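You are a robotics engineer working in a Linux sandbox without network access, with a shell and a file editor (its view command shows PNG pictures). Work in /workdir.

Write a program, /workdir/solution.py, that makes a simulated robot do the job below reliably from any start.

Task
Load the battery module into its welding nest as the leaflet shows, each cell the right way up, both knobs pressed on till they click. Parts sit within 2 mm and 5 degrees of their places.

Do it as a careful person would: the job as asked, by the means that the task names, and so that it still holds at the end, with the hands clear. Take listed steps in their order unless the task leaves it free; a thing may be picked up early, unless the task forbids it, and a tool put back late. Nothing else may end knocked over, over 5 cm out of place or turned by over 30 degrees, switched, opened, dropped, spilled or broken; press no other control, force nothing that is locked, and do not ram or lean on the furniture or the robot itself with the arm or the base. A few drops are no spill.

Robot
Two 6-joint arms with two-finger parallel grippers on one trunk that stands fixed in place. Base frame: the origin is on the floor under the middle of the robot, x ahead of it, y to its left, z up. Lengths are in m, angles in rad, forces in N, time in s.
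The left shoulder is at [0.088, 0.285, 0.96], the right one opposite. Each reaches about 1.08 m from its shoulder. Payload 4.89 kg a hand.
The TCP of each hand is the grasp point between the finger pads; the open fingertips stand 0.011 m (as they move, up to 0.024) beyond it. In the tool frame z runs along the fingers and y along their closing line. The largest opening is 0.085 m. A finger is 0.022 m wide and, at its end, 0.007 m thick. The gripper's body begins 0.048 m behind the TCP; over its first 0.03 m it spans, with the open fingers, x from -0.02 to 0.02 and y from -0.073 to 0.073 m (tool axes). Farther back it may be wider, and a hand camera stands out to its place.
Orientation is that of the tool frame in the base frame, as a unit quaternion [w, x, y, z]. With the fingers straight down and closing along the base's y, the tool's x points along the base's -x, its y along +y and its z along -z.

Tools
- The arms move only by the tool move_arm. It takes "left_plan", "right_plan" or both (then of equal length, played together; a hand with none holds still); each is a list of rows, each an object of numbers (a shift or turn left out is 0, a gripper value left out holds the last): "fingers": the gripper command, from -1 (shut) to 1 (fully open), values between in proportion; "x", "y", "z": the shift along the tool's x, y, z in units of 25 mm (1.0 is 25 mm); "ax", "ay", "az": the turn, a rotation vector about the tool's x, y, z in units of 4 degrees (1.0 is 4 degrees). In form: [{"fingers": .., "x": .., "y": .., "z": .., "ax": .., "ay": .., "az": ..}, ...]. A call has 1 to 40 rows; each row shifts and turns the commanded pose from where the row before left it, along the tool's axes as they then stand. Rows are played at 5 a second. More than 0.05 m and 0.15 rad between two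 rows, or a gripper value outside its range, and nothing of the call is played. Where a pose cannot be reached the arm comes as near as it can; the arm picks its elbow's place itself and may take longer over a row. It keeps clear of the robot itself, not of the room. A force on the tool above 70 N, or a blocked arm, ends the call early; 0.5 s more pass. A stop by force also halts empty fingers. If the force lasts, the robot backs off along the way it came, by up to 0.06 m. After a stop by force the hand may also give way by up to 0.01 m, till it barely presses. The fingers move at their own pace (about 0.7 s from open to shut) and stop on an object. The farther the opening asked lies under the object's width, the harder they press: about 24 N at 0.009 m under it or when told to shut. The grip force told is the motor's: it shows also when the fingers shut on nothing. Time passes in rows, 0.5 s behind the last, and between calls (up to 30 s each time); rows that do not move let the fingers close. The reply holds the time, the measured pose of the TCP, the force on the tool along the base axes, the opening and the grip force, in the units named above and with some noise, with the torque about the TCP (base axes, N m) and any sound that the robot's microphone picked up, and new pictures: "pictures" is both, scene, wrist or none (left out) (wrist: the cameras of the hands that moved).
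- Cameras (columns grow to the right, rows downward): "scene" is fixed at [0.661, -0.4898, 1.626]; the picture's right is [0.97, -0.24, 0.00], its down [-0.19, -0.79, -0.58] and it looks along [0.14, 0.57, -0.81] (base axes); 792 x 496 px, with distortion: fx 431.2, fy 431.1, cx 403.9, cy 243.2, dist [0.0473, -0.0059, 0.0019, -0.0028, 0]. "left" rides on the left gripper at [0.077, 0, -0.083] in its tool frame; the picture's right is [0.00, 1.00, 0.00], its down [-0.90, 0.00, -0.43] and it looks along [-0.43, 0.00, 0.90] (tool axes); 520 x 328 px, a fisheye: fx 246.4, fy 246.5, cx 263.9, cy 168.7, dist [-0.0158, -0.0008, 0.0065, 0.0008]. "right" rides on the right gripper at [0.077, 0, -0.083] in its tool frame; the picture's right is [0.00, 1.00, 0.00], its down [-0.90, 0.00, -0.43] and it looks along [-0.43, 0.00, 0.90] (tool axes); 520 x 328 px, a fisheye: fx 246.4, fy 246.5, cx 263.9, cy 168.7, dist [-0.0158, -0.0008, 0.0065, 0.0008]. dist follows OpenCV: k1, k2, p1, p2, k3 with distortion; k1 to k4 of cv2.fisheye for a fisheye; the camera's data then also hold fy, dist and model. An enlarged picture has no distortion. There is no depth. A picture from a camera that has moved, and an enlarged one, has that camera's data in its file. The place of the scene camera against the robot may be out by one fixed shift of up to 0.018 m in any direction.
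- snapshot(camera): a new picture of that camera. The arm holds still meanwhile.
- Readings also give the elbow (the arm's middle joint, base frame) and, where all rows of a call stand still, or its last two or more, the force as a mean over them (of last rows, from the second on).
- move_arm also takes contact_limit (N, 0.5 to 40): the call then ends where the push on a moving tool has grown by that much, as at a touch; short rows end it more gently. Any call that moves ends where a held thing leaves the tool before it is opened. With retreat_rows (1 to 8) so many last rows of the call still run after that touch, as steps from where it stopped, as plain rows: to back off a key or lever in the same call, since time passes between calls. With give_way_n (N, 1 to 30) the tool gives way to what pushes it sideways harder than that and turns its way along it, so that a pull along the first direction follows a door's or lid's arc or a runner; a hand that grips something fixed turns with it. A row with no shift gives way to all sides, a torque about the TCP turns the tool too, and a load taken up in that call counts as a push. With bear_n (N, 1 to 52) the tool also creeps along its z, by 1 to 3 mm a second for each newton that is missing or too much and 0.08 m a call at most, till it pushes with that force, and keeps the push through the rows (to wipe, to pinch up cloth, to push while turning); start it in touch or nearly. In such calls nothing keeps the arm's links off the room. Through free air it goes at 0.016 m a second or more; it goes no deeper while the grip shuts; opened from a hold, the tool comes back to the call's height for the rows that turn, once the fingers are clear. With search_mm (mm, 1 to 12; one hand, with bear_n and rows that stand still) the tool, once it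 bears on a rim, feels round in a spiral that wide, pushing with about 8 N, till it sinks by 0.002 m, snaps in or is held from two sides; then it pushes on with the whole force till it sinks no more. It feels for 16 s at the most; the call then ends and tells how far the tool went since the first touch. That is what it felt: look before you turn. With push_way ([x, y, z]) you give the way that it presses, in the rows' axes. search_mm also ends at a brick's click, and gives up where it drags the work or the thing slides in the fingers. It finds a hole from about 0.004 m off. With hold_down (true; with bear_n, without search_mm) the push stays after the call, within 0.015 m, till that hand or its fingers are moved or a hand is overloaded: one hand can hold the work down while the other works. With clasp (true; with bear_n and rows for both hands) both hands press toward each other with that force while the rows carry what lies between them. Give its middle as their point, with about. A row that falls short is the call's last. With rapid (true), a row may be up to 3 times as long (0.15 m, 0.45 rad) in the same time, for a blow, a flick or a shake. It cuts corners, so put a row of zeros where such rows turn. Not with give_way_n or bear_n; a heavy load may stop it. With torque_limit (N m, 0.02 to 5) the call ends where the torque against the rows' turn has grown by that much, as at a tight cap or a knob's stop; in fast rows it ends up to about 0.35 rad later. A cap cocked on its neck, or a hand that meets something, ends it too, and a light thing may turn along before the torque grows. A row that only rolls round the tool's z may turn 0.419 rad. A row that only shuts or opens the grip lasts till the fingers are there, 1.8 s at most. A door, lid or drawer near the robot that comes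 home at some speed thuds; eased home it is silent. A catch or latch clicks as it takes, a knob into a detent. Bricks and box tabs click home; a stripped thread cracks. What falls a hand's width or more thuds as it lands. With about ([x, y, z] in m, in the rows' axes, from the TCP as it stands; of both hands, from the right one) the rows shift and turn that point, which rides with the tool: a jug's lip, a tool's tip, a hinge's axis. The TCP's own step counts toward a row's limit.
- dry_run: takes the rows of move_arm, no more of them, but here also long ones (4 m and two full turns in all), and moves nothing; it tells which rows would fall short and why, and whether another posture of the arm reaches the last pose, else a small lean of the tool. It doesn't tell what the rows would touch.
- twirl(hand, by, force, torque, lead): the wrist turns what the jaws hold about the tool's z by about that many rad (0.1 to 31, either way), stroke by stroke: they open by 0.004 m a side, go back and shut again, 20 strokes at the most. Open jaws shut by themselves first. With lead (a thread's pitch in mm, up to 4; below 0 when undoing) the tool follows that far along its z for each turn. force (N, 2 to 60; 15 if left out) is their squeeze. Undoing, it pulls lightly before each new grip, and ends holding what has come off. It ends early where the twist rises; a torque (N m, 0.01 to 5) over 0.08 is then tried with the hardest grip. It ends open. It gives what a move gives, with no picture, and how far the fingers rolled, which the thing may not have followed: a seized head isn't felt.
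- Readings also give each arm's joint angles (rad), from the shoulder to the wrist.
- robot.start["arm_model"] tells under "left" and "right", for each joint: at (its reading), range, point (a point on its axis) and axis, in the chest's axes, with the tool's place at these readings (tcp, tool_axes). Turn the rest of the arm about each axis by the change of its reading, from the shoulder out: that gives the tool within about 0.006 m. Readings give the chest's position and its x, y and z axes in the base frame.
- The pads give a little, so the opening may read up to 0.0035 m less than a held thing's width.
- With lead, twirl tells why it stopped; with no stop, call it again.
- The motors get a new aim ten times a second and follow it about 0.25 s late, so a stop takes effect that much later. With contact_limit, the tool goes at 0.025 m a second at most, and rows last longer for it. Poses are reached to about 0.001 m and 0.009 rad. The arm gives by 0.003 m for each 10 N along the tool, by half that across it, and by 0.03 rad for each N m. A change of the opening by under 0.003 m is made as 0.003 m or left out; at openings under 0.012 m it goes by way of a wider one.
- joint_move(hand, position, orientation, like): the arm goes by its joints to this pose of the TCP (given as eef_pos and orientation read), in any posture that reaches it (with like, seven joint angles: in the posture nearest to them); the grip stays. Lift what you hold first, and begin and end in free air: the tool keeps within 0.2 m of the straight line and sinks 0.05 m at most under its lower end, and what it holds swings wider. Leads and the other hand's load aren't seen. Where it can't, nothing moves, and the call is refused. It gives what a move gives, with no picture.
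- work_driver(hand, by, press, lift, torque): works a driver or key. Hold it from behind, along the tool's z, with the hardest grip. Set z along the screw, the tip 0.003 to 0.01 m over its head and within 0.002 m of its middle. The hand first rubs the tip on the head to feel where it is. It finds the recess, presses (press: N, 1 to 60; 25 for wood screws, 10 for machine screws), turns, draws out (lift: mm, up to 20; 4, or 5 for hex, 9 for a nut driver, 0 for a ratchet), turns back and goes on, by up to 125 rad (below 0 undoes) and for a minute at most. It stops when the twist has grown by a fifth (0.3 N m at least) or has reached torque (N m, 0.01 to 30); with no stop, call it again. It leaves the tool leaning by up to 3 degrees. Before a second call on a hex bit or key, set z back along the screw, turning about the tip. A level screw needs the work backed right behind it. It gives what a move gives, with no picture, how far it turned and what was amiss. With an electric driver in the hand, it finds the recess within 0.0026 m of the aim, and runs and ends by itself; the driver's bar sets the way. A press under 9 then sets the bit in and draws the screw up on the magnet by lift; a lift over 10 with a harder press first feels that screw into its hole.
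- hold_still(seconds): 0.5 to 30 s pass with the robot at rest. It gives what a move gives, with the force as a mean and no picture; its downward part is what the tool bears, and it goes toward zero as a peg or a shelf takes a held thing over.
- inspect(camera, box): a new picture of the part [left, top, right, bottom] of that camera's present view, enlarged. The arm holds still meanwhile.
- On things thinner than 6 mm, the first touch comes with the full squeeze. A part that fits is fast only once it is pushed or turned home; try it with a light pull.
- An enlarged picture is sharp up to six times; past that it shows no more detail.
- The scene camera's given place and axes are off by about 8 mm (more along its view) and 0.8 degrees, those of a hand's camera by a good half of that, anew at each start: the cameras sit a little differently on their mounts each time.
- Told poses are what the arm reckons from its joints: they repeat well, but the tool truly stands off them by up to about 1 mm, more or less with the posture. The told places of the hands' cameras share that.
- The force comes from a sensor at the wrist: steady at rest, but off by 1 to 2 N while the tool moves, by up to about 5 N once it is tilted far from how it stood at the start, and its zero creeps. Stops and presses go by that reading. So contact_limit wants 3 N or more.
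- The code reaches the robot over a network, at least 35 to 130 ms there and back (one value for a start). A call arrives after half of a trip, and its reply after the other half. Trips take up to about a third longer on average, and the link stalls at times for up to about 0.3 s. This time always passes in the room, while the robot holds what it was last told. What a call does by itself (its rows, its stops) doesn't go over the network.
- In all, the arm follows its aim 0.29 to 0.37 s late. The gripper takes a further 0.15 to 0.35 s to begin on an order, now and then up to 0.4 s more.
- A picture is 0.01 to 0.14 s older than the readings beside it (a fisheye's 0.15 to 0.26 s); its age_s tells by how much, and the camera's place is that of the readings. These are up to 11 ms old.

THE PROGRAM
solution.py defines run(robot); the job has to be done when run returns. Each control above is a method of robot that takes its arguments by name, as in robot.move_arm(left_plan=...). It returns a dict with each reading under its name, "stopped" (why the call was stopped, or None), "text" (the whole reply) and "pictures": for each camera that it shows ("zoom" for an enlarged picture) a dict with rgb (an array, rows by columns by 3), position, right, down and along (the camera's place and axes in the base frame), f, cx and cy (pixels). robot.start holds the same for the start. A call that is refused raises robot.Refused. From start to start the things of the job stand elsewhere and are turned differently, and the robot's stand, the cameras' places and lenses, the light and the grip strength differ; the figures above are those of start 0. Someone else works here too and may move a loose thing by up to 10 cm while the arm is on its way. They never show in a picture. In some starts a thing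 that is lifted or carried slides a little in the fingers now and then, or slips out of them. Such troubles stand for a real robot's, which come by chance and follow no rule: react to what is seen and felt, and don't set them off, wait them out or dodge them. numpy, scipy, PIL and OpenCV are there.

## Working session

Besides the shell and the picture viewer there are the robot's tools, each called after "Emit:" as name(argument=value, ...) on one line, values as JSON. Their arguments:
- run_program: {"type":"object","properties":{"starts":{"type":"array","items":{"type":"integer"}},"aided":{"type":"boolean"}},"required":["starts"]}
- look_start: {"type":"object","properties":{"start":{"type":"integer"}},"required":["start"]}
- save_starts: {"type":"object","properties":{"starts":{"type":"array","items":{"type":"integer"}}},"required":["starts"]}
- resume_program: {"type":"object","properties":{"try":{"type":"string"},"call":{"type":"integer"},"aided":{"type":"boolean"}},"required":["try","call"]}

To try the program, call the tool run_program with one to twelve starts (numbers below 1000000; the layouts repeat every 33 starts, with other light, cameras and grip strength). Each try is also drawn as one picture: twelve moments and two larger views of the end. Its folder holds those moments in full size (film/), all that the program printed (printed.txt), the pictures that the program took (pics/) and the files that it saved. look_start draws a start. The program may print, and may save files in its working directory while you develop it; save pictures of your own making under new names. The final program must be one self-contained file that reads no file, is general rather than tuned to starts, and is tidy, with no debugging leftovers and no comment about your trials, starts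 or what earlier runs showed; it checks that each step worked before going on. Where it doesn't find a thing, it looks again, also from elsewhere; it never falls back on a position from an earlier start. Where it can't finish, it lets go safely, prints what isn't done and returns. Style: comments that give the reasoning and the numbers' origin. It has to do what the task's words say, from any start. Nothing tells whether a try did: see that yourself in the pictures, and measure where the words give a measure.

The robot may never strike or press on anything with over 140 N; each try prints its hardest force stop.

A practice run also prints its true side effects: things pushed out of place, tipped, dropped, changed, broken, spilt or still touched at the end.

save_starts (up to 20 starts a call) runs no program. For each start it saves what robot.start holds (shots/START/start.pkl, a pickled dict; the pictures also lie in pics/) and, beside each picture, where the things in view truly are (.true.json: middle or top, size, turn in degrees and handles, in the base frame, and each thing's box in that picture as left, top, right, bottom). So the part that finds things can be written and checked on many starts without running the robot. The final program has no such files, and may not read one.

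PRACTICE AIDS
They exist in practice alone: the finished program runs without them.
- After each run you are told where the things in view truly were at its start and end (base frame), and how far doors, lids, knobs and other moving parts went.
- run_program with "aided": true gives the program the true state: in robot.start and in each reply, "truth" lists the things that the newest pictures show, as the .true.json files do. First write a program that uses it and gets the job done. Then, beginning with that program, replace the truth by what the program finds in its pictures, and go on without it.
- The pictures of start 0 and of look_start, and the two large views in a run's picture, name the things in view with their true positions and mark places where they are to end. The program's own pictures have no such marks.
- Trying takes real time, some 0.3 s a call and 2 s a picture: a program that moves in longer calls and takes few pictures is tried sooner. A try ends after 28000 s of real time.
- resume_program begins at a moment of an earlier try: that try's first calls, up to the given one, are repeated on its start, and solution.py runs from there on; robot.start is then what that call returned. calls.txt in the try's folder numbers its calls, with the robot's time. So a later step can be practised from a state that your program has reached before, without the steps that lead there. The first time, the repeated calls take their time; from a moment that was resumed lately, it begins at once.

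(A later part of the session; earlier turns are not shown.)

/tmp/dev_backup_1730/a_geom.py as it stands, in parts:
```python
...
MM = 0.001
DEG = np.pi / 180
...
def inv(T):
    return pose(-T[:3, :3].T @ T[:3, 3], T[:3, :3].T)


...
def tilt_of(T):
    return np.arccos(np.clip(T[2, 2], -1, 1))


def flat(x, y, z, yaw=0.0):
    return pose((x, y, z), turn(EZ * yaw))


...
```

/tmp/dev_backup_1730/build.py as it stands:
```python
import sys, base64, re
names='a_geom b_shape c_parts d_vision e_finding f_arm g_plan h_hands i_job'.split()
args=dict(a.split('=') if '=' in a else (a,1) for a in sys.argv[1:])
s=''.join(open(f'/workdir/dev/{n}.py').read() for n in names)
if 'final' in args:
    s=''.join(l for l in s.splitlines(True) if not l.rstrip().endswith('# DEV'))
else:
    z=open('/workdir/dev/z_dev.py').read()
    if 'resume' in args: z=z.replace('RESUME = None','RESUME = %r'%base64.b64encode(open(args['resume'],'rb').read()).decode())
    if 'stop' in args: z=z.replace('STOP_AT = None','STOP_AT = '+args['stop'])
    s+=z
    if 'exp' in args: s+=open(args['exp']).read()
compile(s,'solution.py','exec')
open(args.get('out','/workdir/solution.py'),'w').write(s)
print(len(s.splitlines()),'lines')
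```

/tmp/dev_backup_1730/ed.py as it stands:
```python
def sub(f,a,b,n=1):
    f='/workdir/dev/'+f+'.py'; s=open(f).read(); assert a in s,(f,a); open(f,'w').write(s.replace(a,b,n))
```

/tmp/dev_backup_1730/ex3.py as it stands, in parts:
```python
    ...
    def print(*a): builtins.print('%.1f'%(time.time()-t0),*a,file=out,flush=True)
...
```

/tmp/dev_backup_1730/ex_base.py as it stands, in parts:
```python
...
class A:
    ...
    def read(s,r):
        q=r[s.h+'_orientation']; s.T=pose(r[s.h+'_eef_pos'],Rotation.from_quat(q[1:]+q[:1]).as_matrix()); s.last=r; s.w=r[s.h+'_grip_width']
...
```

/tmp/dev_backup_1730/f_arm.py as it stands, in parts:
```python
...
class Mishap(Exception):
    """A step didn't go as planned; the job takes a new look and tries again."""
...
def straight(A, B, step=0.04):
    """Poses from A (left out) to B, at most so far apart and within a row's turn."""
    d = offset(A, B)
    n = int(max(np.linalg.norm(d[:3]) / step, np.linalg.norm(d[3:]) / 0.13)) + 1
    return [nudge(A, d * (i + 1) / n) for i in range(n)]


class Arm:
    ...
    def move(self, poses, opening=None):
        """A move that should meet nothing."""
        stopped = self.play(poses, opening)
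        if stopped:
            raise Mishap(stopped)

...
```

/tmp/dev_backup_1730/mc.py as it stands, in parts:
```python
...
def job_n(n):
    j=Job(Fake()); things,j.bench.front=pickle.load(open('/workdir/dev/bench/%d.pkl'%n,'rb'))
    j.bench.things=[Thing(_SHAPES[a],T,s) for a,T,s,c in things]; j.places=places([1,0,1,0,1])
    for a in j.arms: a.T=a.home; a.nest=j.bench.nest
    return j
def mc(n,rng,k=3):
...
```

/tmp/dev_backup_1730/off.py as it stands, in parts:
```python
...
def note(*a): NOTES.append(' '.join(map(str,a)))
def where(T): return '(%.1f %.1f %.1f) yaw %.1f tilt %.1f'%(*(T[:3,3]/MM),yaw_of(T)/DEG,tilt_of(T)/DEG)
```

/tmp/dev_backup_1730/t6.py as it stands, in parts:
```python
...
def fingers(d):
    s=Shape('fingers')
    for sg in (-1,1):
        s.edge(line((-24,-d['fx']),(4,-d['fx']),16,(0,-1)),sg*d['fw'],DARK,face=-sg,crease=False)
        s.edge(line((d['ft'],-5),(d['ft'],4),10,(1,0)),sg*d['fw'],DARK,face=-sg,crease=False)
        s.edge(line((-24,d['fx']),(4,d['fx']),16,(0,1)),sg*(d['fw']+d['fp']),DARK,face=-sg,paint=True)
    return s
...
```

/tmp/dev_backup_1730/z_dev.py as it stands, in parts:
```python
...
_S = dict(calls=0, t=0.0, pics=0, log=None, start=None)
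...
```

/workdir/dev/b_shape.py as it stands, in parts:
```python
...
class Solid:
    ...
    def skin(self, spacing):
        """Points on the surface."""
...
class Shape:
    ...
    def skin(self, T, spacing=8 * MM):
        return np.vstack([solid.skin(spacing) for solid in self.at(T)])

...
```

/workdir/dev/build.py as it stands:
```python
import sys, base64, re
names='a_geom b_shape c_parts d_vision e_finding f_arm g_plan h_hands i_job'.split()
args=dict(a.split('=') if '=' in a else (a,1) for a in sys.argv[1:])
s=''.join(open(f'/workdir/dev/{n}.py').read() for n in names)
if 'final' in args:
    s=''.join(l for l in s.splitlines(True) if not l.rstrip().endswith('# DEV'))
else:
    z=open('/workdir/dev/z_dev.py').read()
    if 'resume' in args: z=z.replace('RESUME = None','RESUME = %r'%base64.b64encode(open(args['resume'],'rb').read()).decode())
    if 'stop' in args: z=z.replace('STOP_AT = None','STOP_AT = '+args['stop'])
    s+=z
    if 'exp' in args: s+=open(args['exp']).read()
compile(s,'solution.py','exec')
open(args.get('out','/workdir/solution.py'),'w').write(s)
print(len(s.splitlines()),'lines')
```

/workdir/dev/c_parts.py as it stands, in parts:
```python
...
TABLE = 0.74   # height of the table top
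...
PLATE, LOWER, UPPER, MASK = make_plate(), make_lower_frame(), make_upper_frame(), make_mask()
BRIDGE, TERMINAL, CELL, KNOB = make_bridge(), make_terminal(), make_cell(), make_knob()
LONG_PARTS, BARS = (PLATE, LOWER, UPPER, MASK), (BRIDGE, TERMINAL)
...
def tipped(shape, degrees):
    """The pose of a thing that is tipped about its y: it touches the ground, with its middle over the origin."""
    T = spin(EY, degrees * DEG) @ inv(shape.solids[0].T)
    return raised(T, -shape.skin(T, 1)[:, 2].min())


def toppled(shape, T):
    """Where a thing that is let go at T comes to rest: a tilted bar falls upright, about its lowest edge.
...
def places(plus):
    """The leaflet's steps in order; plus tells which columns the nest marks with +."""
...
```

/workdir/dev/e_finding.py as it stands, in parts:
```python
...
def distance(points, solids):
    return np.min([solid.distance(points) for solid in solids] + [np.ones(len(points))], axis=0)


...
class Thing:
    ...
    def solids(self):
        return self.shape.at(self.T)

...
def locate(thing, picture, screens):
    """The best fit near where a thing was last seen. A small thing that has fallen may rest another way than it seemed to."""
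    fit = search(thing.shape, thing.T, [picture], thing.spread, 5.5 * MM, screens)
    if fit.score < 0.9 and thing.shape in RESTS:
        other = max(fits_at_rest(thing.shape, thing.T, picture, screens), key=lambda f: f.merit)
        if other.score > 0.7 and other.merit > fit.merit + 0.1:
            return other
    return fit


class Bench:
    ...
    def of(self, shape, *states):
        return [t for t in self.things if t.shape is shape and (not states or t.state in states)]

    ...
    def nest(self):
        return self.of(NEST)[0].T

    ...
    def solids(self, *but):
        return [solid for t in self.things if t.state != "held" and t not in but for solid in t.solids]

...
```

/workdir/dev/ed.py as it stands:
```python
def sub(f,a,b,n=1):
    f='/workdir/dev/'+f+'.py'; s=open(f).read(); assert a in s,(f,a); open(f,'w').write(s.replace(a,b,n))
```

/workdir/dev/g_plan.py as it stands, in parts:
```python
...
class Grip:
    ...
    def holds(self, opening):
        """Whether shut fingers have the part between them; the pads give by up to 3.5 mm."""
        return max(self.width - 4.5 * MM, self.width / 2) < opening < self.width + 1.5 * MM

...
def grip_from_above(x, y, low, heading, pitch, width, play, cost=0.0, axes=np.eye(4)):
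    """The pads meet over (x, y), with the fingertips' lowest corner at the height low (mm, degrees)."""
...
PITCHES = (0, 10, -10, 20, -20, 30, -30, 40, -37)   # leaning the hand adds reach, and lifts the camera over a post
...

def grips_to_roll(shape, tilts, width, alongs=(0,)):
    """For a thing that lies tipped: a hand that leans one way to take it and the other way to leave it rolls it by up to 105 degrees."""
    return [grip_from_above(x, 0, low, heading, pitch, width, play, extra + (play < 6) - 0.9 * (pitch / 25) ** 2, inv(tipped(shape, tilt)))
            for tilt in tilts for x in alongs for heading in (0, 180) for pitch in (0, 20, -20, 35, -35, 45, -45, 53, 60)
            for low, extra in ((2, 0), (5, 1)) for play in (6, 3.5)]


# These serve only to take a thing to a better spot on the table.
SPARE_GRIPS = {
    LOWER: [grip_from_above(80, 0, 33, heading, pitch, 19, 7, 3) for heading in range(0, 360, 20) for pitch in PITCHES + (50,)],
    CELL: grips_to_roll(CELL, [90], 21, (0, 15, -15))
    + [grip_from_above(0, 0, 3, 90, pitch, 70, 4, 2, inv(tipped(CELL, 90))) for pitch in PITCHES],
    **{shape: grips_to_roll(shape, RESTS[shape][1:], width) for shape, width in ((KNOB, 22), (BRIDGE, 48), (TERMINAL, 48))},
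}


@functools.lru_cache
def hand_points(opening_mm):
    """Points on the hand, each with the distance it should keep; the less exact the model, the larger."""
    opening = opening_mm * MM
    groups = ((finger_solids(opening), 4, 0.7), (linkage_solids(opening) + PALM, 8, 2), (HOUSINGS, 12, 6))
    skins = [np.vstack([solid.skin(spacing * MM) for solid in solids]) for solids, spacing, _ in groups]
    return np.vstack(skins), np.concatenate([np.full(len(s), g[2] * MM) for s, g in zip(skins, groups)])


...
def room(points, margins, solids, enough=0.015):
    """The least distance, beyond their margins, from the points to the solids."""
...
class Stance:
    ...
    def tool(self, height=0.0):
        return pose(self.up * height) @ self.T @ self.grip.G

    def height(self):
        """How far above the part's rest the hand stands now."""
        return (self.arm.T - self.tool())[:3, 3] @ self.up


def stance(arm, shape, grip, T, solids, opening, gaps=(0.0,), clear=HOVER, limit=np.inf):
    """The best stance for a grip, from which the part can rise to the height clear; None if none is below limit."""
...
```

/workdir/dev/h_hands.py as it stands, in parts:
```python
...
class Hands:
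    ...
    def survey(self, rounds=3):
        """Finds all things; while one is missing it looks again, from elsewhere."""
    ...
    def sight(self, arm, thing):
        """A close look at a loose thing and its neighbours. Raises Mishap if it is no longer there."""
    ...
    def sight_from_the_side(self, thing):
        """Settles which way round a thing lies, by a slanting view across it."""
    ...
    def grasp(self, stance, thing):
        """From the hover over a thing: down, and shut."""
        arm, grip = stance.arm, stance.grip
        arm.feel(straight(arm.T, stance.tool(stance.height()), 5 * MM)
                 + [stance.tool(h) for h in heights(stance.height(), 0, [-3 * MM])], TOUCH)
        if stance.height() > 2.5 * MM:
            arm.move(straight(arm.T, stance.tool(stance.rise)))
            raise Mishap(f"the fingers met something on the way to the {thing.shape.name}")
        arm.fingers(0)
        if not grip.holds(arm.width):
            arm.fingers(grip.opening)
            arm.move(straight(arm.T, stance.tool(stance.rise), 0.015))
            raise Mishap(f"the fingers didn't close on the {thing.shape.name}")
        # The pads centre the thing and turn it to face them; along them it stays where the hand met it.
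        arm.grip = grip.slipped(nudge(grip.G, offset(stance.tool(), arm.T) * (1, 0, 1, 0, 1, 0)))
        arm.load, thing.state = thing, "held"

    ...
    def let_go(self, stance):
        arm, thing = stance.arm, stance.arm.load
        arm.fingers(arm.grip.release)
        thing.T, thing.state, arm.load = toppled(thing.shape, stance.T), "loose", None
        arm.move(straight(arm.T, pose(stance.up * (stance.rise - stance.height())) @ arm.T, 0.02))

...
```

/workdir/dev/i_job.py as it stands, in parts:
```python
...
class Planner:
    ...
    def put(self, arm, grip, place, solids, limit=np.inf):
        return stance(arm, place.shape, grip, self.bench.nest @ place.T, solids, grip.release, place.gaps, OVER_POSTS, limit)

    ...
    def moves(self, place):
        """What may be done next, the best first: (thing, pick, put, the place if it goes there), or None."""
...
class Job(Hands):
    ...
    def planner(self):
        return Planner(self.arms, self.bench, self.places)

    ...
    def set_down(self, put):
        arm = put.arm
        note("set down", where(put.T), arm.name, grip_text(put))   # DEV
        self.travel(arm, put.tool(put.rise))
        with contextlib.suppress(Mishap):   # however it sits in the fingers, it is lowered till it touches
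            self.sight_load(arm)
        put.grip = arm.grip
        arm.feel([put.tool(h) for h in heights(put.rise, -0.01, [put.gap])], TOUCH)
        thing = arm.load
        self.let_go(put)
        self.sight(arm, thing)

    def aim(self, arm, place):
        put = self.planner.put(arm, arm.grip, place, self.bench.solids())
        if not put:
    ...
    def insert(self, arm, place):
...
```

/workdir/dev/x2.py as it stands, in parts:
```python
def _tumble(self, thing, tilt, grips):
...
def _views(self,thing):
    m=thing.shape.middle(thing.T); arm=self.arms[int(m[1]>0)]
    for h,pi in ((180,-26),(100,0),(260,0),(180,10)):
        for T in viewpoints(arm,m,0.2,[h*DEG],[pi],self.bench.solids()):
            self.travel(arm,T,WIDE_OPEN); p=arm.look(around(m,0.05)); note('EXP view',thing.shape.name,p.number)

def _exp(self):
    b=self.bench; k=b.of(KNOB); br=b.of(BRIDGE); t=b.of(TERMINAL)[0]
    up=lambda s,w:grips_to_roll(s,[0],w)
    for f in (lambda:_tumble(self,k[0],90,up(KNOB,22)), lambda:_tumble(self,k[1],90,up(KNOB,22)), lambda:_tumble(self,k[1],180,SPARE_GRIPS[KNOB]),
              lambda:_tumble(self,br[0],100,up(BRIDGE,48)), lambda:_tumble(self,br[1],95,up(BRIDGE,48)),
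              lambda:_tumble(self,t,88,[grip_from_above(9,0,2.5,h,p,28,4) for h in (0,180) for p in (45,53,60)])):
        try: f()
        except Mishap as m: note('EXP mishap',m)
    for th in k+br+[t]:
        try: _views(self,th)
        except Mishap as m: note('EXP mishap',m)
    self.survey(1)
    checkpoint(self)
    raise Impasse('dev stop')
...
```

View /workdir/view/a.png

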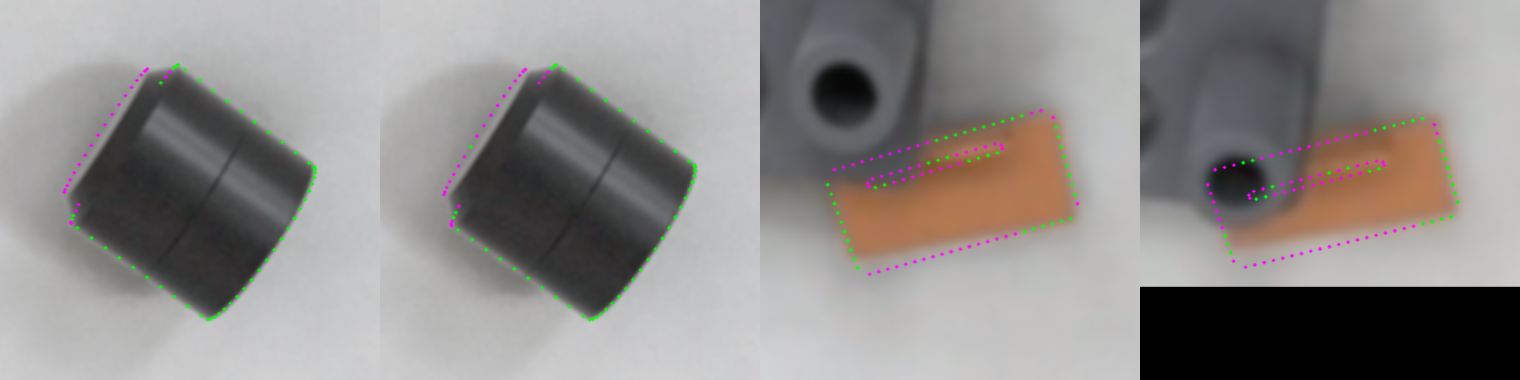

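```bash
cd /workdir; export OPENBLAS_NUM_THREADS=1; sed -i 's/if other.score > 0.7 and/if other.score > 0.6 and/' dev/e_finding.py; cat > dev/mc2.py <<'E'
# offline Monte Carlo: a small part has fallen at its turn and lies tipped; how many moves bring it to its place?
exec(open('/workdir/dev/mc.py').read().split("def mc(")[0])
def upto(n,index):
    j=job_n(n)
    for p in j.places[:index]:
        th=j.bench.of(p.shape,'loose')[0]; th.T=j.bench.nest@p.T; th.state='placed'; p.thing=th
    return j
def case(n,index,tilt,rng):
    j=upto(n,index); p=j.places[index]; thing=j.bench.of(p.shape,'loose')[0]; T0=thing.T
    for t in j.bench.things: t.safe=True
    for _ in range(99):
        a=rng.uniform()**3; c=(1-a)*T0[:2,3]+a*j.bench.nest[:2,3]+rng.normal(0,0.03,2)
        T=flat(*c,TABLE,rng.uniform(0,7))@tipped(p.shape,tilt); pts=p.shape.skin(T,.005)
        if pts[:,0].min()>j.bench.front+.01 and distance(pts,j.bench.solids(thing)).min()>.002: break
    thing.T=T; t=time.time(); log=[]
    keep=[x for x in j.bench.of(p.shape,'loose') if x is not thing]
    for x in keep: x.state='fixed'
    for k in range(6):
        m=next(filter(None,j.planner.moves(p)),None)
        if not m: log.append('NO WAY'); break
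        th,a,b,pl=m
        if pl: break
        log.append('%s%d>%d@%d'%('' if th is thing else th.shape.name[:4],round(np.arcsin(a.tool()[2,0])/DEG),round(np.arcsin(b.tool()[2,0])/DEG),round(tilt_of(b.T)/DEG))); th.T=toppled(th.shape,b.T)
    else: log.append('LOOP')
    bad=log[-1:] in (['NO WAY'],['LOOP'])
    if bad or VERBOSE: print(n,p.shape.name[:6],tilt,*log,'%.0fs'%(time.time()-t),(where(T)+' nest '+where(inv(j.bench.nest)@T))*bad,flush=True)
    return bad,len(log),time.time()-t
VERBOSE='-v' in sys.argv
if sys.argv[0].endswith('mc2.py'):
    res={}
    for n in [int(a) for a in sys.argv[1:] if a!='-v']:
        rng=np.random.default_rng(n)
        for index,tilts in ((13,(90,-152)),(14,(153,180)),(17,(90,180))):
            for tilt in tilts: res.setdefault((index,tilt),[]).append(case(n,index,tilt,rng))
    for k,v in res.items(): print(k,len(v),np.mean(v,axis=0).round(2))
E
timeout 500 python3 dev/mc2.py -v 33 37 38 39 > /tmp/m1.txt 2>&1 & timeout 500 python3 dev/mc2.py -v 40 41 42 44 > /tmp/m2.txt 2>&1; wait; cat /tmp/m1.txt /tmp/m2.txt
```

```text
33 termin 90 60>-30@0 2s 
33 termin -152 -35>62@55 2s 
33 bridge 153 NO WAY 1s (934.3 37.3 752.7) yaw -160.1 tilt 153.0 nest (22.4 98.7 -2.3) yaw -69.9 tilt 153.1
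33 bridge 180 NO WAY 1s (937.8 30.2 752.0) yaw -61.0 tilt 180.0 nest (29.5 102.2 -3.0) yaw 29.3 tilt 179.9
33 knob 90 0>0@90 -35>55@0 3s 
33 knob 180 -35>55@90 -35>55@0 9s 
37 termin 90 0>60@30 1s 
37 termin -152 53>53@152 -35>62@55 3s 
37 bridge 153 NO WAY 1s (925.4 -89.3 752.7) yaw -169.3 tilt 153.0 nest (-1.1 90.7 -2.0) yaw -79.4 tilt 153.0
37 bridge 180 NO WAY 2s (940.8 -84.5 752.0) yaw 136.0 tilt 180.0 nest (-5.9 106.1 -2.7) yaw -134.0 tilt 180.0
37 knob 90 0>0@90 -35>55@0 3s 
37 knob 180 -35>52@90 -35>55@0 7s 
38 termin 90 20>-40@30 2s 
38 termin -152 53>-44@55 1s 
38 bridge 153 -35>63@55 1s 
38 bridge 180 62>-50@68 1s 
38 knob 90 -20>-20@90 -35>55@0 3s 
38 knob 180 -35>55@90 -35>55@0 4s 
39 termin 90 53>-7@30 1s 
39 termin -152 NO WAY 0s (992.6 7.9 747.2) yaw -88.1 tilt 152.0 nest (-147.9 157.8 -8.0) yaw 1.8 tilt 152.0
39 bridge 153 -35>63@55 1s 
39 bridge 180 53>-51@76 1s 
39 knob 90 -35>55@0 1s 
39 knob 180 -35>55@90 45>-45@0 4s 
(13, 90) 4 [0.   1.   1.62]
(13, -152) 4 [0.25 1.25 1.53]
(14, 153) 4 [0.5  1.   0.93]
(14, 180) 4 [0.5  1.   1.28]
(17, 90) 4 [0.   1.75 2.36]
(17, 180) 4 [0.   2.   6.07]
40 termin 90 0>60@30 1s 
40 termin -152 0>0@152 53>-44@55 3s 
40 bridge 153 -35>63@55 1s 
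40 bridge 180 62>-50@68 1s 
40 knob 90 NO WAY 2s (760.4 -89.7 751.0) yaw 56.1 tilt 90.0 nest (50.6 -74.7 -4.0) yaw -119.9 tilt 90.0
40 knob 180 -35>52@90 -35>55@0 4s 
41 termin 90 0>60@30 1s 
41 termin -152 -35>62@55 1s 
41 bridge 153 53>26@180 62>-50@68 3s 
41 bridge 180 53>-51@76 1s 
41 knob 90 -35>55@0 1s 
41 knob 180 -35>52@90 -35>55@0 4s 
42 termin 90 NO WAY 1s (797.1 -88.7 751.2) yaw -80.3 tilt 90.0 nest (49.3 -87.0 -3.9) yaw 24.3 tilt 89.9
42 termin -152 -35>62@55 2s 
42 bridge 153 -35>63@55 1s 
42 bridge 180 62>-50@68 1s 
42 knob 90 0>0@90 -35>55@0 2s 
42 knob 180 -35>55@90 -35>55@0 3s 
44 termin 90 20>-40@30 1s 
44 termin -152 0>0@152 53>-44@55 3s 
44 bridge 153 53>-45@55 0s 
44 bridge 180 53>-51@76 1s 
44 knob 90 20>20@90 -35>55@0 3s 
44 knob 180 55>-35@90 -35>55@0 3s 
(13, 90) 4 [0.25 1.   1.28]
(13, -152) 4 [0.   1.5  2.01]
(14, 153) 4 [0.   1.25 1.24]
(14, 180) 4 [0.   1.   0.87]
(17, 90) 4 [0.25 1.5  2.33]
(17, 180) 4 [0.   2.   3.57]
```

```bash
cd /workdir; export OPENBLAS_NUM_THREADS=1; cat > /tmp/e9.py <<'E'
import sys,re; sys.path.insert(0,'/workdir/dev')
from ed import sub
s=open('/workdir/dev/g_plan.py').read()
a=s.index('def grips_to_roll'); b=s.index('@functools.lru_cache')
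s=s[:a]+'''def grips_to_roll(shape, tilts, width, alongs=(0,)):
    """For a thing that lies tipped: a hand that leans one way to take it and the other way to leave it rolls it upright."""
    return [grip_from_above(x, 0, low, heading, pitch, width, play, extra + (play < 6) - 0.9 * (pitch / 25) ** 2, inv(tipped(shape, tilt)))
            for tilt in tilts for x in alongs for heading in (0, 180) for pitch in (0, 20, -20, 35, -35, 45, -45, 53, 60)
            for low, extra in ((2, 0), (5, 1)) for play in (6, 3.5)]


def grips_to_shift(shape, tilt, width):
    """At right angles to those: they only take it to where there is room."""
    return [grip_from_above(0, 0, 3.5, heading, pitch, width, 4, 2, inv(tipped(shape, tilt)))
            for heading in (90, -90) for pitch in PITCHES]


# These serve only to take a thing to a better spot on the table.
SPARE_GRIPS = {
    LOWER: [grip_from_above(80, 0, 33, heading, pitch, 19, 7, 3) for heading in range(0, 360, 20) for pitch in PITCHES + (50,)],
    CELL: grips_to_roll(CELL, [90], 21, (0, 15, -15)) + grips_to_shift(CELL, 90, 70),
    KNOB: grips_to_roll(KNOB, [90, 180], 22) + grips_to_shift(KNOB, 90, 22.5),
    BRIDGE: grips_to_roll(BRIDGE, [153, 180], 48) + grips_to_shift(BRIDGE, 180, 48),
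    TERMINAL: grips_to_roll(TERMINAL, [90, -152], 48) + grips_to_shift(TERMINAL, 90, 2),
}


'''+s[b:]
open('/workdir/dev/g_plan.py','w').write(s)
E
python3 /tmp/e9.py; timeout 500 python3 dev/mc2.py 40 45 46 47 49 50 51 > /tmp/m1.txt 2>&1 & timeout 500 python3 dev/mc2.py 42 52 54 55 56 57 58 > /tmp/m2.txt 2>&1; wait; cat /tmp/m1.txt /tmp/m2.txt
python3 - <<'E'
s=open('/workdir/dev/x2.py').read()
s=s[:s.index('def _exp')]+'''_work=Job.work
def _exp(self):
    for t in self.bench.loose: t.certainty=0
    self.survey(1)
    b=self.bench
    k=min(b.of(KNOB),key=lambda t:t.T[1,3])
    self.sight_from_the_side(k); note('EXP knob',where(k.T),k.certainty)
    for _ in range(3):
        if tilt_of(k.T)>170*DEG: break
        n=_S['calls']
        _tumble(self,k,180,SPARE_GRIPS[KNOB])
        if n==_S['calls']: _tumble(self,k,90,SPARE_GRIPS[KNOB][::-1])
    _views(self,k)
    for t in self.bench.loose: t.certainty=0
    self.survey(1)
    _work(self)
Job.work=_exp
'''
open('/workdir/dev/x3.py','w').write(s)
E
python3 dev/build.py resume=runs/023_start71/meta/0165.state exp=dev/x3.py
```

```text
47 termin 90 NO WAY 1s (920.2 -56.0 751.2) yaw 173.9 tilt 90.0 nest (-33.8 85.6 -3.7) yaw 96.2 tilt 90.1
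47 termin -152 NO WAY 1s (909.7 -87.7 747.2) yaw -134.9 tilt 152.0 nest (-2.1 75.2 -7.8) yaw -44.8 tilt 152.1
49 termin -152 NO WAY 1s (910.4 -162.5 747.2) yaw -140.6 tilt 152.0 nest (123.9 74.2 -7.9) yaw -50.9 tilt 152.0
51 bridge 153 NO WAY 1s (938.5 -73.0 752.7) yaw -158.1 tilt 153.0 nest (82.5 103.7 -2.3) yaw -68.1 tilt 153.0
51 bridge 180 NO WAY 1s (972.2 -42.0 752.0) yaw -111.9 tilt 180.0 nest (51.4 137.3 -3.0) yaw -21.8 tilt 180.0
(13, 90) 7 [0.14 1.14 1.9 ]
(13, -152) 7 [0.29 1.29 1.8 ]
(14, 153) 7 [0.14 1.29 1.32]
(14, 180) 7 [0.14 1.   1.17]
(17, 90) 7 [0.   1.43 2.14]
(17, 180) 7 [0. 2. 5.]
52 termin 90 NO WAY 1s (916.3 -65.8 751.2) yaw 2.6 tilt 90.0 nest (25.2 81.5 -3.8) yaw 6.5 tilt 90.0
52 termin -152 NO WAY 1s (937.0 -60.1 747.2) yaw -173.6 tilt 152.0 nest (19.5 102.2 -7.8) yaw -83.6 tilt 152.0
55 bridge 180 NO WAY 1s (990.3 69.7 752.0) yaw -31.5 tilt 180.0 nest (-109.5 105.9 -3.2) yaw 58.5 tilt 179.9
56 termin 90 NO WAY 1s (791.2 38.9 751.2) yaw -69.4 tilt 90.0 nest (-129.3 -45.0 -3.7) yaw -81.3 tilt 90.0
57 termin -152 NO WAY 0s (956.5 -204.5 747.2) yaw 111.3 tilt 152.0 nest (164.6 122.6 -7.8) yaw -158.7 tilt 152.0
(13, 90) 7 [0.29 1.43 2.34]
(13, -152) 7 [0.29 1.14 1.41]
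(14, 153) 7 [0.   1.14 1.09]
(14, 180) 7 [0.14 1.43 2.46]
(17, 90) 7 [0.   1.57 2.46]
(17, 180) 7 [0.   2.   4.68]
2330 lines
```

Emit:
resume_program(try="023_start71", call=165)

```text
start 71: the program ran to its end; ended at 1513 s after 486 calls; force stops 0; side effects: none; picture: runs/024_start71/film.png
truly, at the start (base frame, m): insulating plate middle [0.696, -0.29, 0.752], turned -93.0 degrees; lower cell frame middle [0.973, -0.398, 0.775], turned 155.0 degrees; upper cell frame middle [0.914, -0.168, 0.748], turned 52.0 degrees; battery cell middle [0.708, 0.376, 0.775], turned 76.0 degrees; battery cell middle [0.955, 0.326, 0.775], turned -62.0 degrees; battery cell middle [0.828, 0.287, 0.775], turned -90.0 degrees; battery cell middle [0.961, 0.18, 0.775], turned -170.0 degrees; battery cell middle [0.828, 0.235, 0.775], turned -90.0 degrees; battery cell middle [0.882, 0.235, 0.775], turned -90.0 degrees; battery cell middle [0.743, 0.195, 0.775], turned 164.0 degrees; battery cell middle [0.882, 0.183, 0.775], turned -90.0 degrees; battery cell middle [0.8, 0.092, 0.775], turned 166.0 degrees; battery cell middle [0.876, 0.093, 0.775], turned -152.0 degrees; bridge bus bar middle [0.725, 0.281, 0.746], turned 43.0 degrees; bridge bus bar middle [0.662, 0.026, 0.746], turned -134.0 degrees; terminal bus bar middle [0.612, -0.11, 0.746], turned 92.0 degrees
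truly, at the end (base frame, m): insulating plate middle [0.835, -0.04, 0.757], turned -90.0 degrees; lower cell frame middle [0.835, -0.04, 0.788], turned -90.0 degrees; upper cell frame middle [0.835, -0.04, 0.825], turned -90.0 degrees; battery cell middle [0.848, 0.012, 0.794], turned 31.0 degrees; battery cell middle [0.848, -0.014, 0.794], turned 17.0 degrees; battery cell middle [0.848, -0.066, 0.794], turned -14.0 degrees; battery cell middle [0.822, -0.092, 0.794], turned 152.0 degrees; battery cell middle [0.822, 0.012, 0.794], turned -45.0 degrees; battery cell middle [0.822, -0.014, 0.794], turned -9.0 degrees; battery cell middle [0.848, -0.092, 0.794], turned -166.0 degrees; battery cell middle [0.822, -0.04, 0.794], turned -112.0 degrees; battery cell middle [0.848, -0.04, 0.794], turned -119.0 degrees; battery cell middle [0.822, -0.066, 0.794], turned 47.0 degrees; bridge bus bar middle [0.835, -0.053, 0.835], turned -90.0 degrees; bridge bus bar middle [0.835, -0.001, 0.835], turned 90.0 degrees; terminal bus bar middle [0.835, -0.093, 0.835], turned -90.0 degrees
The module is loaded and both knobs have clicked.
```

```bash
cd /workdir; python3 dev/sumlog.py 024; grep -vE "^\s*[0-9]+ c[0-9]+ t[0-9]+    " runs/024_start71/log.txt | grep -E "knob|bridge|EXP|set down|certain" | grep -v "loose load" | cut -c1-200 | sed -E 's/ err \[[^]]*\]//'
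```

```text
== /workdir/runs/024_start71
 side S100 SETDOWN L100 S75
c224 t501 insulating plate: S99 SETDOWN L88 S86
c235 t550 insulating plate: S89 SETDOWN L100 S81
c247 t585 insulating plate: S100 L100 L100 h3.0 seat90(z-0.7)
c270 t631 lower cell frame: S89 L66 L66 h-0.4 seat92(z-0.6)
c296 t693 cell 1 back: S98 L97 L90 h0.3 seat95(z0.3)
c312 t729 cell 2 back: S98 L83 L85 h-1.4 seat78(z0.5)
c335 t786 cell 3 back: S97 L93 L86 h0.5 seat95(z0.9)
c350 t819 cell 4 back: S97 L87 L92 h-1.0 seat79(z1.1)
c374 t880 cell 5 back: S98 L83 L89 h0.2 seat93(z0.6)
c389 t913 cell 1 front: S97 L100 L100 h-0.2 seat97(z-0.2)
c405 t952 cell 2 front: S97 L89 L98 h14.0 seat77(z0.7)
c428 t1008 cell 3 front: S97 L83 L85 h14.5 seat95(z1.0)
c444 t1046 cell 4 front: S98 L91 L98 h14.2 seat76(z0.9)
c467 t1102 cell 5 front: S98 L100 L99 h14.1 seat95(z0.5)
c483 t1137 upper cell frame: S92 L95 L90 h-1.0 seat87(z-2.1)
c511 t1199 terminal: side
c513 t1202 terminal: S100 b1.6/0.1 b1.6/0.1 seat95(z-2.5)
c527 t1228 left bridge: S99
c529 t1233 left bridge: S100 SETDOWN L100 S100
c540 t1268 left bridge: S100 b1.5/-0.6 b1.5/-0.6 seat100(z-0.6)
c555 t1299 middle bridge: S95 SETDOWN L90 S100
c566 t1332 middle bridge: S100 b1.2/-0.1 b1.2/-0.1 seat100(z-0.3)
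c581 t1365 welding mask: S94 L82 L83 L92 h-0.6 seat93(z-0.8)
c608 t1413 left knob: S99
c610 t1416 left knob: S90 L98 h1.5 k0.4snap seat97(z0.1)
c624 t1446 right knob: S88 SETDOWN L100 S67
c635 t1477 right knob: S89 L96 h1.9 k0.5snap seat98(z0.2)
 296 c183 t401 found bridge bus bar (628.7 25.1 740.1) yaw 135.3 tilt 0.0 score 0.62 merit 0.62 sure 0.17
 297 c183 t401 found bridge bus bar (675.2 478.1 751.7) yaw -179.6 tilt 179.8 score 0.98 merit 0.98 sure inf
 299 c183 t401 found knob (713.7 97.2 740.0) yaw 0.0 tilt 0.0 score 0.58 merit 0.58 sure 0.32
 300 c183 t401 found knob (713.6 -31.5 750.9) yaw -43.4 tilt 90.0 score 0.74 merit 0.74 sure 0.00
 311 c186 t423 fit side knob score 0.95 merit 0.95 n 74 moved [0.6 -1.0 -2.3 | 2.17 -0.23 0.00] (711.3 -30.7 750.3) yaw -43.1 tilt 89.8 pics [186]
 311 c186 t423 certainty 0.43325293
 311 c186 t423 EXP knob (711.3 -30.7 750.3) yaw -43.1 tilt 89.8 0.43325293
 312 c186 t423 EXP tumble knob 180
 312 c186 t423 fetch knob (711.3 -30.7 750.3) yaw -43.1 tilt 89.8 left G(-15 -0 -0) pitch -35 heading 136 open 34 gap 0.0 cost 0.20+0.43
 317 c189 t432 fit sight knob score 1.00 merit 1.00 n 70 moved [-0.3 0.4 1.6 | -0.12 0.22 0.00] (712.7 -31.5 750.6) yaw -33.4 tilt 90.0 pics [189]
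 323 c192 t442 set down (716.0 -20.2 762.5) yaw 59.9 tilt 180.0 left G(-15 -0 -0) pitch 55 heading 60 open 34 gap 0.0 cost 0.20+0.73
 329 c194 t448 fit load knob score 1.00 merit 0.79 n 34 moved [-1.0 -0.1 0.4 | -0.00 -0.15 -0.00] (715.9 -20.8 849.5) yaw 60.1 tilt 179.7 pics [194]
 337 c198 t458 fit sight knob score 0.75 merit 0.75 n 52 moved [0.1 0.4 0.0 | -0.00 0.01 0.00] (716.4 -20.4 762.5) yaw 59.9 tilt 180.0 pics [198]
 337 c198 t458 EXP now (716.4 -20.4 762.5) yaw 59.9 tilt 180.0
 342 c201 t467 EXP view knob 201
 344 c203 t471 EXP view knob 203
 348 c205 t476 EXP view knob 205
 351 c207 t479 EXP view knob 207
 385 c224 t501 found bridge bus bar (628.7 25.0 740.0) yaw 135.4 tilt 0.0 score 0.62 merit 0.62 sure 0.18
 385 c224 t501 found bridge bus bar (675.7 478.8 751.7) yaw -179.8 tilt 179.5 score 1.00 merit 1.00 sure inf
 388 c224 t501 found knob (718.8 -20.8 762.5) yaw -180.0 tilt 180.0 score 0.81 merit 0.81 sure 0.31
 388 c224 t501 found knob (713.2 96.9 740.0) yaw 0.0 tilt 0.0 score 0.70 merit 0.70 sure 0.35
 397 c224 t501 fetch knob (718.8 -20.8 762.5) yaw -180.0 tilt 180.0 left G(-10 0 -4) pitch -35 heading 165 open 34 gap 0.0 cost 0.20+0.41
 410 c226 t525 fit sight knob score 0.99 merit 0.99 n 69 moved [2.4 0.6 0.3 | 0.00 -0.00 -0.00] (716.4 -20.2 762.2) yaw -180.0 tilt 180.0 pics [226]
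 418 c229 t535 set down (716.0 -30.2 751.0) yaw -90.1 tilt 90.0 left G(-10 0 -4) pitch 55 heading -90 open 34 gap 3.0 cost 0.20+0.94
 427 c231 t540 fit load knob score 0.88 merit 0.65 n 42 moved [1.2 0.1 -0.4 | -0.05 -0.84 0.00] (716.3 -30.1 838.4) yaw -70.4 tilt 89.7 pics [231]
 435 c235 t550 fit sight knob score 0.86 merit 0.86 n 74 moved [2.8 1.9 0.6 | -0.61 -1.28 0.00] (717.9 -30.8 748.2) yaw -89.8 tilt 88.7 pics [235]
 436 c235 t550 fetch knob (717.9 -30.8 748.2) yaw -89.8 tilt 88.7 right G(-18 0 20) pitch -34 heading -89 open 34 gap 0.0 cost 1.20+0.50
 445 c238 t559 fit sight knob score 0.89 merit 0.89 n 76 moved [-1.3 -0.1 -0.7 | 0.33 -0.10 0.00] (717.8 -30.1 749.5) yaw -89.7 tilt 88.6 pics [238]
 452 c241 t569 set down (716.0 -40.2 740.0) yaw 119.9 tilt 0.0 right G(-18 0 20) pitch 55 heading 120 open 34 gap 3.0 cost 1.20+0.93
 462 c243 t576 fit load knob score 1.00 merit 0.78 n 34 moved [-2.3 -0.1 0.8 | 0.04 2.27 0.00] (717.3 -42.5 829.1) yaw 120.0 tilt 2.1 pics [243]
 472 c247 t585 fit sight knob score 0.81 merit 0.81 n 52 moved [0.2 0.0 0.0 | 0.00 0.01 0.00] (715.9 -40.0 740.0) yaw 119.9 tilt 0.0 pics [247]
1184 c513 t1202 certainty 0.18957697
1218 c527 t1228 === checkpoint left bridge bus bar
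1218 c527 t1228 fetch bridge bus bar (628.7 25.0 740.0) yaw 135.4 tilt 0.0 right G(-0 3 29) pitch -10 heading -135 open 18 gap 0.0 cost 0.16+0.50
1223 c529 t1233 fit sight bridge bus bar score 0.99 merit 0.99 n 91 moved [-3.6 -0.7 11.2 | -0.09 -179.90 -0.84] (631.7 23.0 751.2) yaw -44.7 tilt 179.5 pics [529]
1223 c529 t1233 === checkpoint left bridge bus bar
1224 c529 t1233 fetch bridge bus bar (631.7 23.0 751.2) yaw -44.7 tilt 179.5 right G(-15 -0 -9) pitch 62 heading -44 open 60 gap 0.0 cost 1.20+0.90
1231 c531 t1240 fit sight bridge bus bar score 1.00 merit 1.00 n 88 moved [-0.1 0.7 0.1 | 0.00 -0.04 -0.11] (631.1 22.6 751.1) yaw -44.6 tilt 179.5 pics [531]
1241 c534 t1251 set down (716.0 -99.3 762.3) yaw -90.1 tilt 68.0 right G(-15 -0 -9) pitch -50 heading 90 open 60 gap 6.0 cost 1.20+1.17
1255 c536 t1258 fit load bridge bus bar score 1.00 merit 0.83 n 61 moved [0.2 -0.0 -0.0 | 0.06 0.04 0.09] (716.3 -100.3 848.9) yaw -90.4 tilt 68.3 pics [536]
1268 c540 t1268 fit sight bridge bus bar score 1.00 merit 0.96 n 75 moved [1.5 -0.0 0.0 | -0.02 -0.06 -0.42] (716.0 -85.8 740.0) yaw -90.5 tilt 0.1 pics [540]
1268 c540 t1268 === checkpoint left bridge bus bar
1268 c540 t1268 fetch bridge bus bar (716.0 -85.8 740.0) yaw -90.5 tilt 0.1 left G(-0 3 29) pitch -10 heading 180 open 18 gap 0.0 cost 0.16+0.50
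1277 c543 t1277 fit sight bridge bus bar score 1.00 merit 1.00 n 97 moved [-0.3 1.1 -0.4 | -0.09 0.01 0.66] (717.1 -85.5 739.6) yaw -89.8 tilt 0.1 pics [543]
1286 c546 t1286 put left bridge bus bar left G(-0 3 30) pitch -10 heading -180 open 18 gap 1.5 cost 0.00+0.26
1304 c555 t1299 fit seated bridge bus bar score 1.00 merit 0.84 n 54 moved [-0.1 0.2 -0.6 | -0.25 0.03 0.47] (835.4 -0.1 829.0) yaw -89.1 tilt 0.3 pics [555]
1304 c555 t1299 === checkpoint middle bridge bus bar
1305 c555 t1299 fetch bridge bus bar (675.7 478.8 751.7) yaw -179.8 tilt 179.5 left G(-15 -0 -9) pitch 62 heading -179 open 60 gap 0.0 cost 1.20+1.78
1310 c557 t1305 fit sight bridge bus bar score 0.95 merit 0.95 n 88 moved [0.1 0.2 0.4 | -0.00 -0.03 -0.07] (675.6 479.0 751.3) yaw -179.7 tilt 179.5 pics [557]
1318 c560 t1315 set down (716.0 -99.3 762.3) yaw -90.1 tilt 68.0 left G(-15 -0 -9) pitch -50 heading 90 open 60 gap 6.0 cost 1.20+0.98
1327 c562 t1322 fit load bridge bus bar score 0.90 merit 0.74 n 60 moved [-0.0 -0.0 0.0 | 0.00 -0.14 0.01] (714.1 -99.9 849.1) yaw -89.9 tilt 68.1 pics [562]
1340 c566 t1332 fit sight bridge bus bar score 1.00 merit 0.97 n 95 moved [-0.1 -0.7 0.5 | -0.15 0.53 90.05] (715.4 -84.3 740.5) yaw -0.0 tilt 0.5 pics [566]
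1340 c566 t1332 === checkpoint middle bridge bus bar
1340 c566 t1332 fetch bridge bus bar (715.4 -84.3 740.5) yaw -0.0 tilt 0.5 right G(-0 3 29) pitch -10 heading -90 open 18 gap 0.0 cost 0.16+0.46
1348 c569 t1341 fit sight bridge bus bar score 1.00 merit 1.00 n 97 moved [0.1 -0.5 -0.4 | -0.07 -0.06 -0.31] (715.5 -84.8 740.1) yaw -0.3 tilt 0.4 pics [569]
1357 c572 t1350 put middle bridge bus bar right G(-0 4 30) pitch -10 heading 180 open 18 gap 1.5 cost 0.00+0.45
1378 c581 t1365 fit seated bridge bus bar score 1.00 merit 0.93 n 75 moved [-0.5 0.5 -0.3 | 0.01 -0.33 0.04] (835.2 -52.8 828.8) yaw -89.9 tilt 0.3 pics [581]
1445 c608 t1413 === checkpoint left knob
1446 c608 t1413 fetch knob (713.2 96.9 740.0) yaw 0.0 tilt 0.0 right G(3 0 36) pitch -10 heading -75 open 34 gap 0.0 cost 0.16+0.11
1448 c610 t1416 fit sight knob score 0.99 merit 0.99 n 72 moved [0.0 12.2 9.7 | 70.23 69.32 -69.58] (713.2 109.1 749.7) yaw 89.6 tilt 90.5 pics [610]
1448 c610 t1416 === checkpoint left knob
1448 c610 t1416 fetch knob (716.1 -39.7 740.0) yaw 119.9 tilt 0.0 right G(3 0 36) pitch -10 heading -75 open 34 gap 0.0 cost 0.16+0.12
1450 c612 t1419 fit sight knob score 0.90 merit 0.90 n 58 moved [0.0 0.4 -0.1 | -0.01 -0.01 0.00] (715.7 -39.9 739.9) yaw 119.9 tilt 0.0 pics [612]
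1457 c615 t1429 put left knob right G(3 0 36) pitch -10 heading -150 open 34 gap 0.0 cost 0.00+0.60
1463 c617 t1433 fit load knob score 0.98 merit 0.82 n 53 moved [-0.2 0.0 0.0 | 0.01 -0.01 0.00] (835.0 40.0 878.2) yaw -150.0 tilt 0.4 pics [617]
1473 c621 t1444 knob height 0.4 heard: snap
1476 c624 t1446 fit seated knob score 0.97 merit 0.97 n 70 moved [-0.0 0.4 0.1 | 0.14 -0.01 -0.00] (835.1 40.2 851.2) yaw -90.1 tilt 0.1 pics [624]
1476 c624 t1446 === checkpoint right knob
1477 c624 t1446 fetch knob (713.2 109.1 749.7) yaw 89.6 tilt 90.5 right G(-18 0 20) pitch -36 heading -91 open 34 gap 0.0 cost 1.20+0.35
1482 c626 t1452 fit sight knob score 0.88 merit 0.88 n 76 moved [-0.2 -0.2 -0.4 | -0.01 -0.16 -0.00] (713.1 109.5 749.9) yaw 89.8 tilt 90.4 pics [626]
1490 c629 t1462 set down (716.0 -40.2 740.0) yaw -75.1 tilt 0.0 right G(-18 0 20) pitch 55 heading -75 open 34 gap 3.0 cost 1.20+0.57
1498 c631 t1467 fit load knob score 1.00 merit 0.77 n 32 moved [-1.7 -0.0 0.3 | -0.02 1.28 0.00] (715.6 -37.6 827.6) yaw -75.2 tilt 1.0 pics [631]
1506 c635 t1477 fit sight knob score 0.67 merit 0.67 n 52 moved [4.2 0.9 0.1 | -0.00 0.01 0.00] (718.0 -44.1 740.1) yaw -75.1 tilt 0.0 pics [635]
1506 c635 t1477 === checkpoint right knob
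1506 c635 t1477 fetch knob (718.0 -44.1 740.1) yaw -75.1 tilt 0.0 right G(0 0 35) pitch -0 heading -105 open 34 gap 0.0 cost 0.00+0.31
1509 c637 t1482 fit sight knob score 0.89 merit 0.89 n 56 moved [0.4 0.0 0.0 | 0.00 -0.01 0.00] (718.1 -44.4 740.1) yaw -75.1 tilt 0.0 pics [637]
1514 c640 t1492 put right knob right G(-0 0 35) pitch -0 heading -120 open 34 gap 0.0 cost 0.00+0.12
1517 c642 t1494 fit load knob score 0.96 merit 0.77 n 45 moved [0.0 0.0 -0.0 | 0.01 0.05 0.00] (833.9 -119.9 878.4) yaw -120.2 tilt 0.1 pics [642]
1523 c646 t1505 knob height 0.5 heard: snap
1526 c649 t1508 fit seated knob score 0.98 merit 0.98 n 60 moved [-0.1 -0.3 0.2 | 0.11 -0.03 -0.00] (834.6 -119.9 851.4) yaw -90.0 tilt 0.1 pics [649]
```

View /workdir/runs/024_start71/film.png

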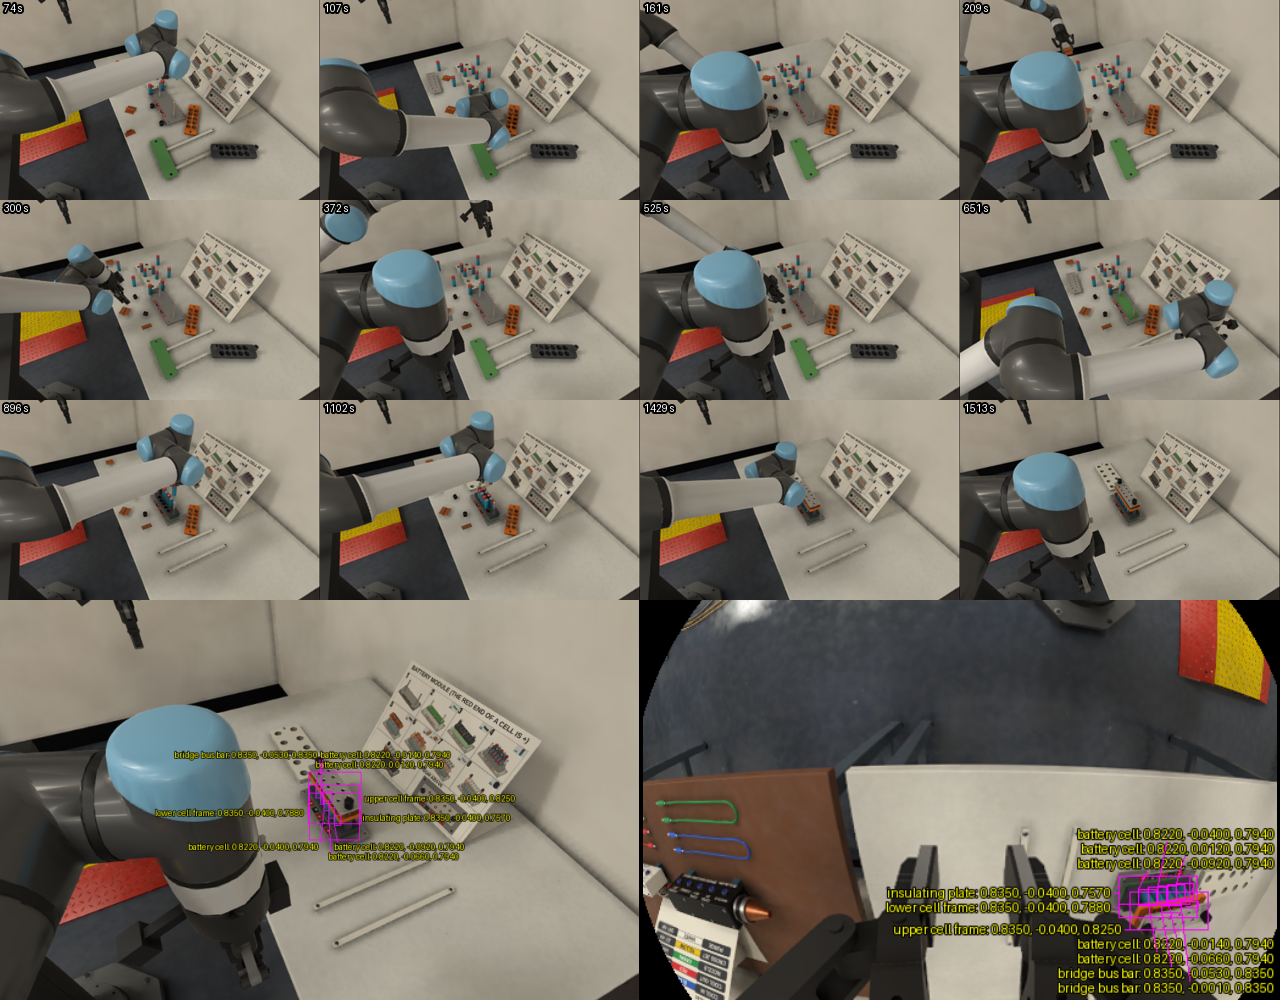

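```bash
cd /workdir; export OPENBLAS_NUM_THREADS=1; cat > /tmp/e10.py <<'E'
import sys,re; sys.path.insert(0,'/workdir/dev')
from ed import sub
sub('i_job','''        self.let_go(put)
        self.sight(arm, thing)
''','''        self.let_go(put)
        if thing.shape in BARS and tilt_of(put.T) > 20 * DEG:
            thing.certainty = 0
        self.sight(arm, thing)
''')
sub('h_hands','''        if stance.height() > 2.5 * MM:
            arm.move(straight(arm.T, stance.tool(stance.rise)))
            raise Mishap(f"the fingers met something on the way to the {thing.shape.name}")
        arm.fingers(0)
        if not grip.holds(arm.width):
            arm.fingers(grip.opening)
            arm.move(straight(arm.T, stance.tool(stance.rise), 0.015))
            raise Mishap(f"the fingers didn't close on the {thing.shape.name}")
''','''        down = stance.height() < 2.5 * MM
        if down:
            arm.fingers(0)
        if not down or not grip.holds(arm.width):
            arm.fingers(grip.opening)
            arm.move(straight(arm.T, stance.tool(stance.rise), 0.015))
            thing.certainty = 0   # it may lie the other way round after all
            raise Mishap(f"the fingers {'missed' if down else 'met something on the way to'} the {thing.shape.name}")
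''')
E
python3 /tmp/e10.py; ls runs/022_start70/meta/*.state | tail -9 | tr '\n' ' '; grep -n "MISHAP" runs/022_start70/log.txt | head -3
```

```text
runs/022_start70/meta/0341.state runs/022_start70/meta/0366.state runs/022_start70/meta/0388.state runs/022_start70/meta/0408.state runs/022_start70/meta/0428.state runs/022_start70/meta/0448.state runs/022_start70/meta/0468.state runs/022_start70/meta/0488.state runs/022_start70/meta/0508.state 67: 113 c49 t93 MISHAP the insulating plate slipped out of the fingers
225: 310 c152 t304 MISHAP the battery cell slipped out of the fingers
531: 753 c371 t785 MISHAP the terminal bus bar slipped out of the fingers
```

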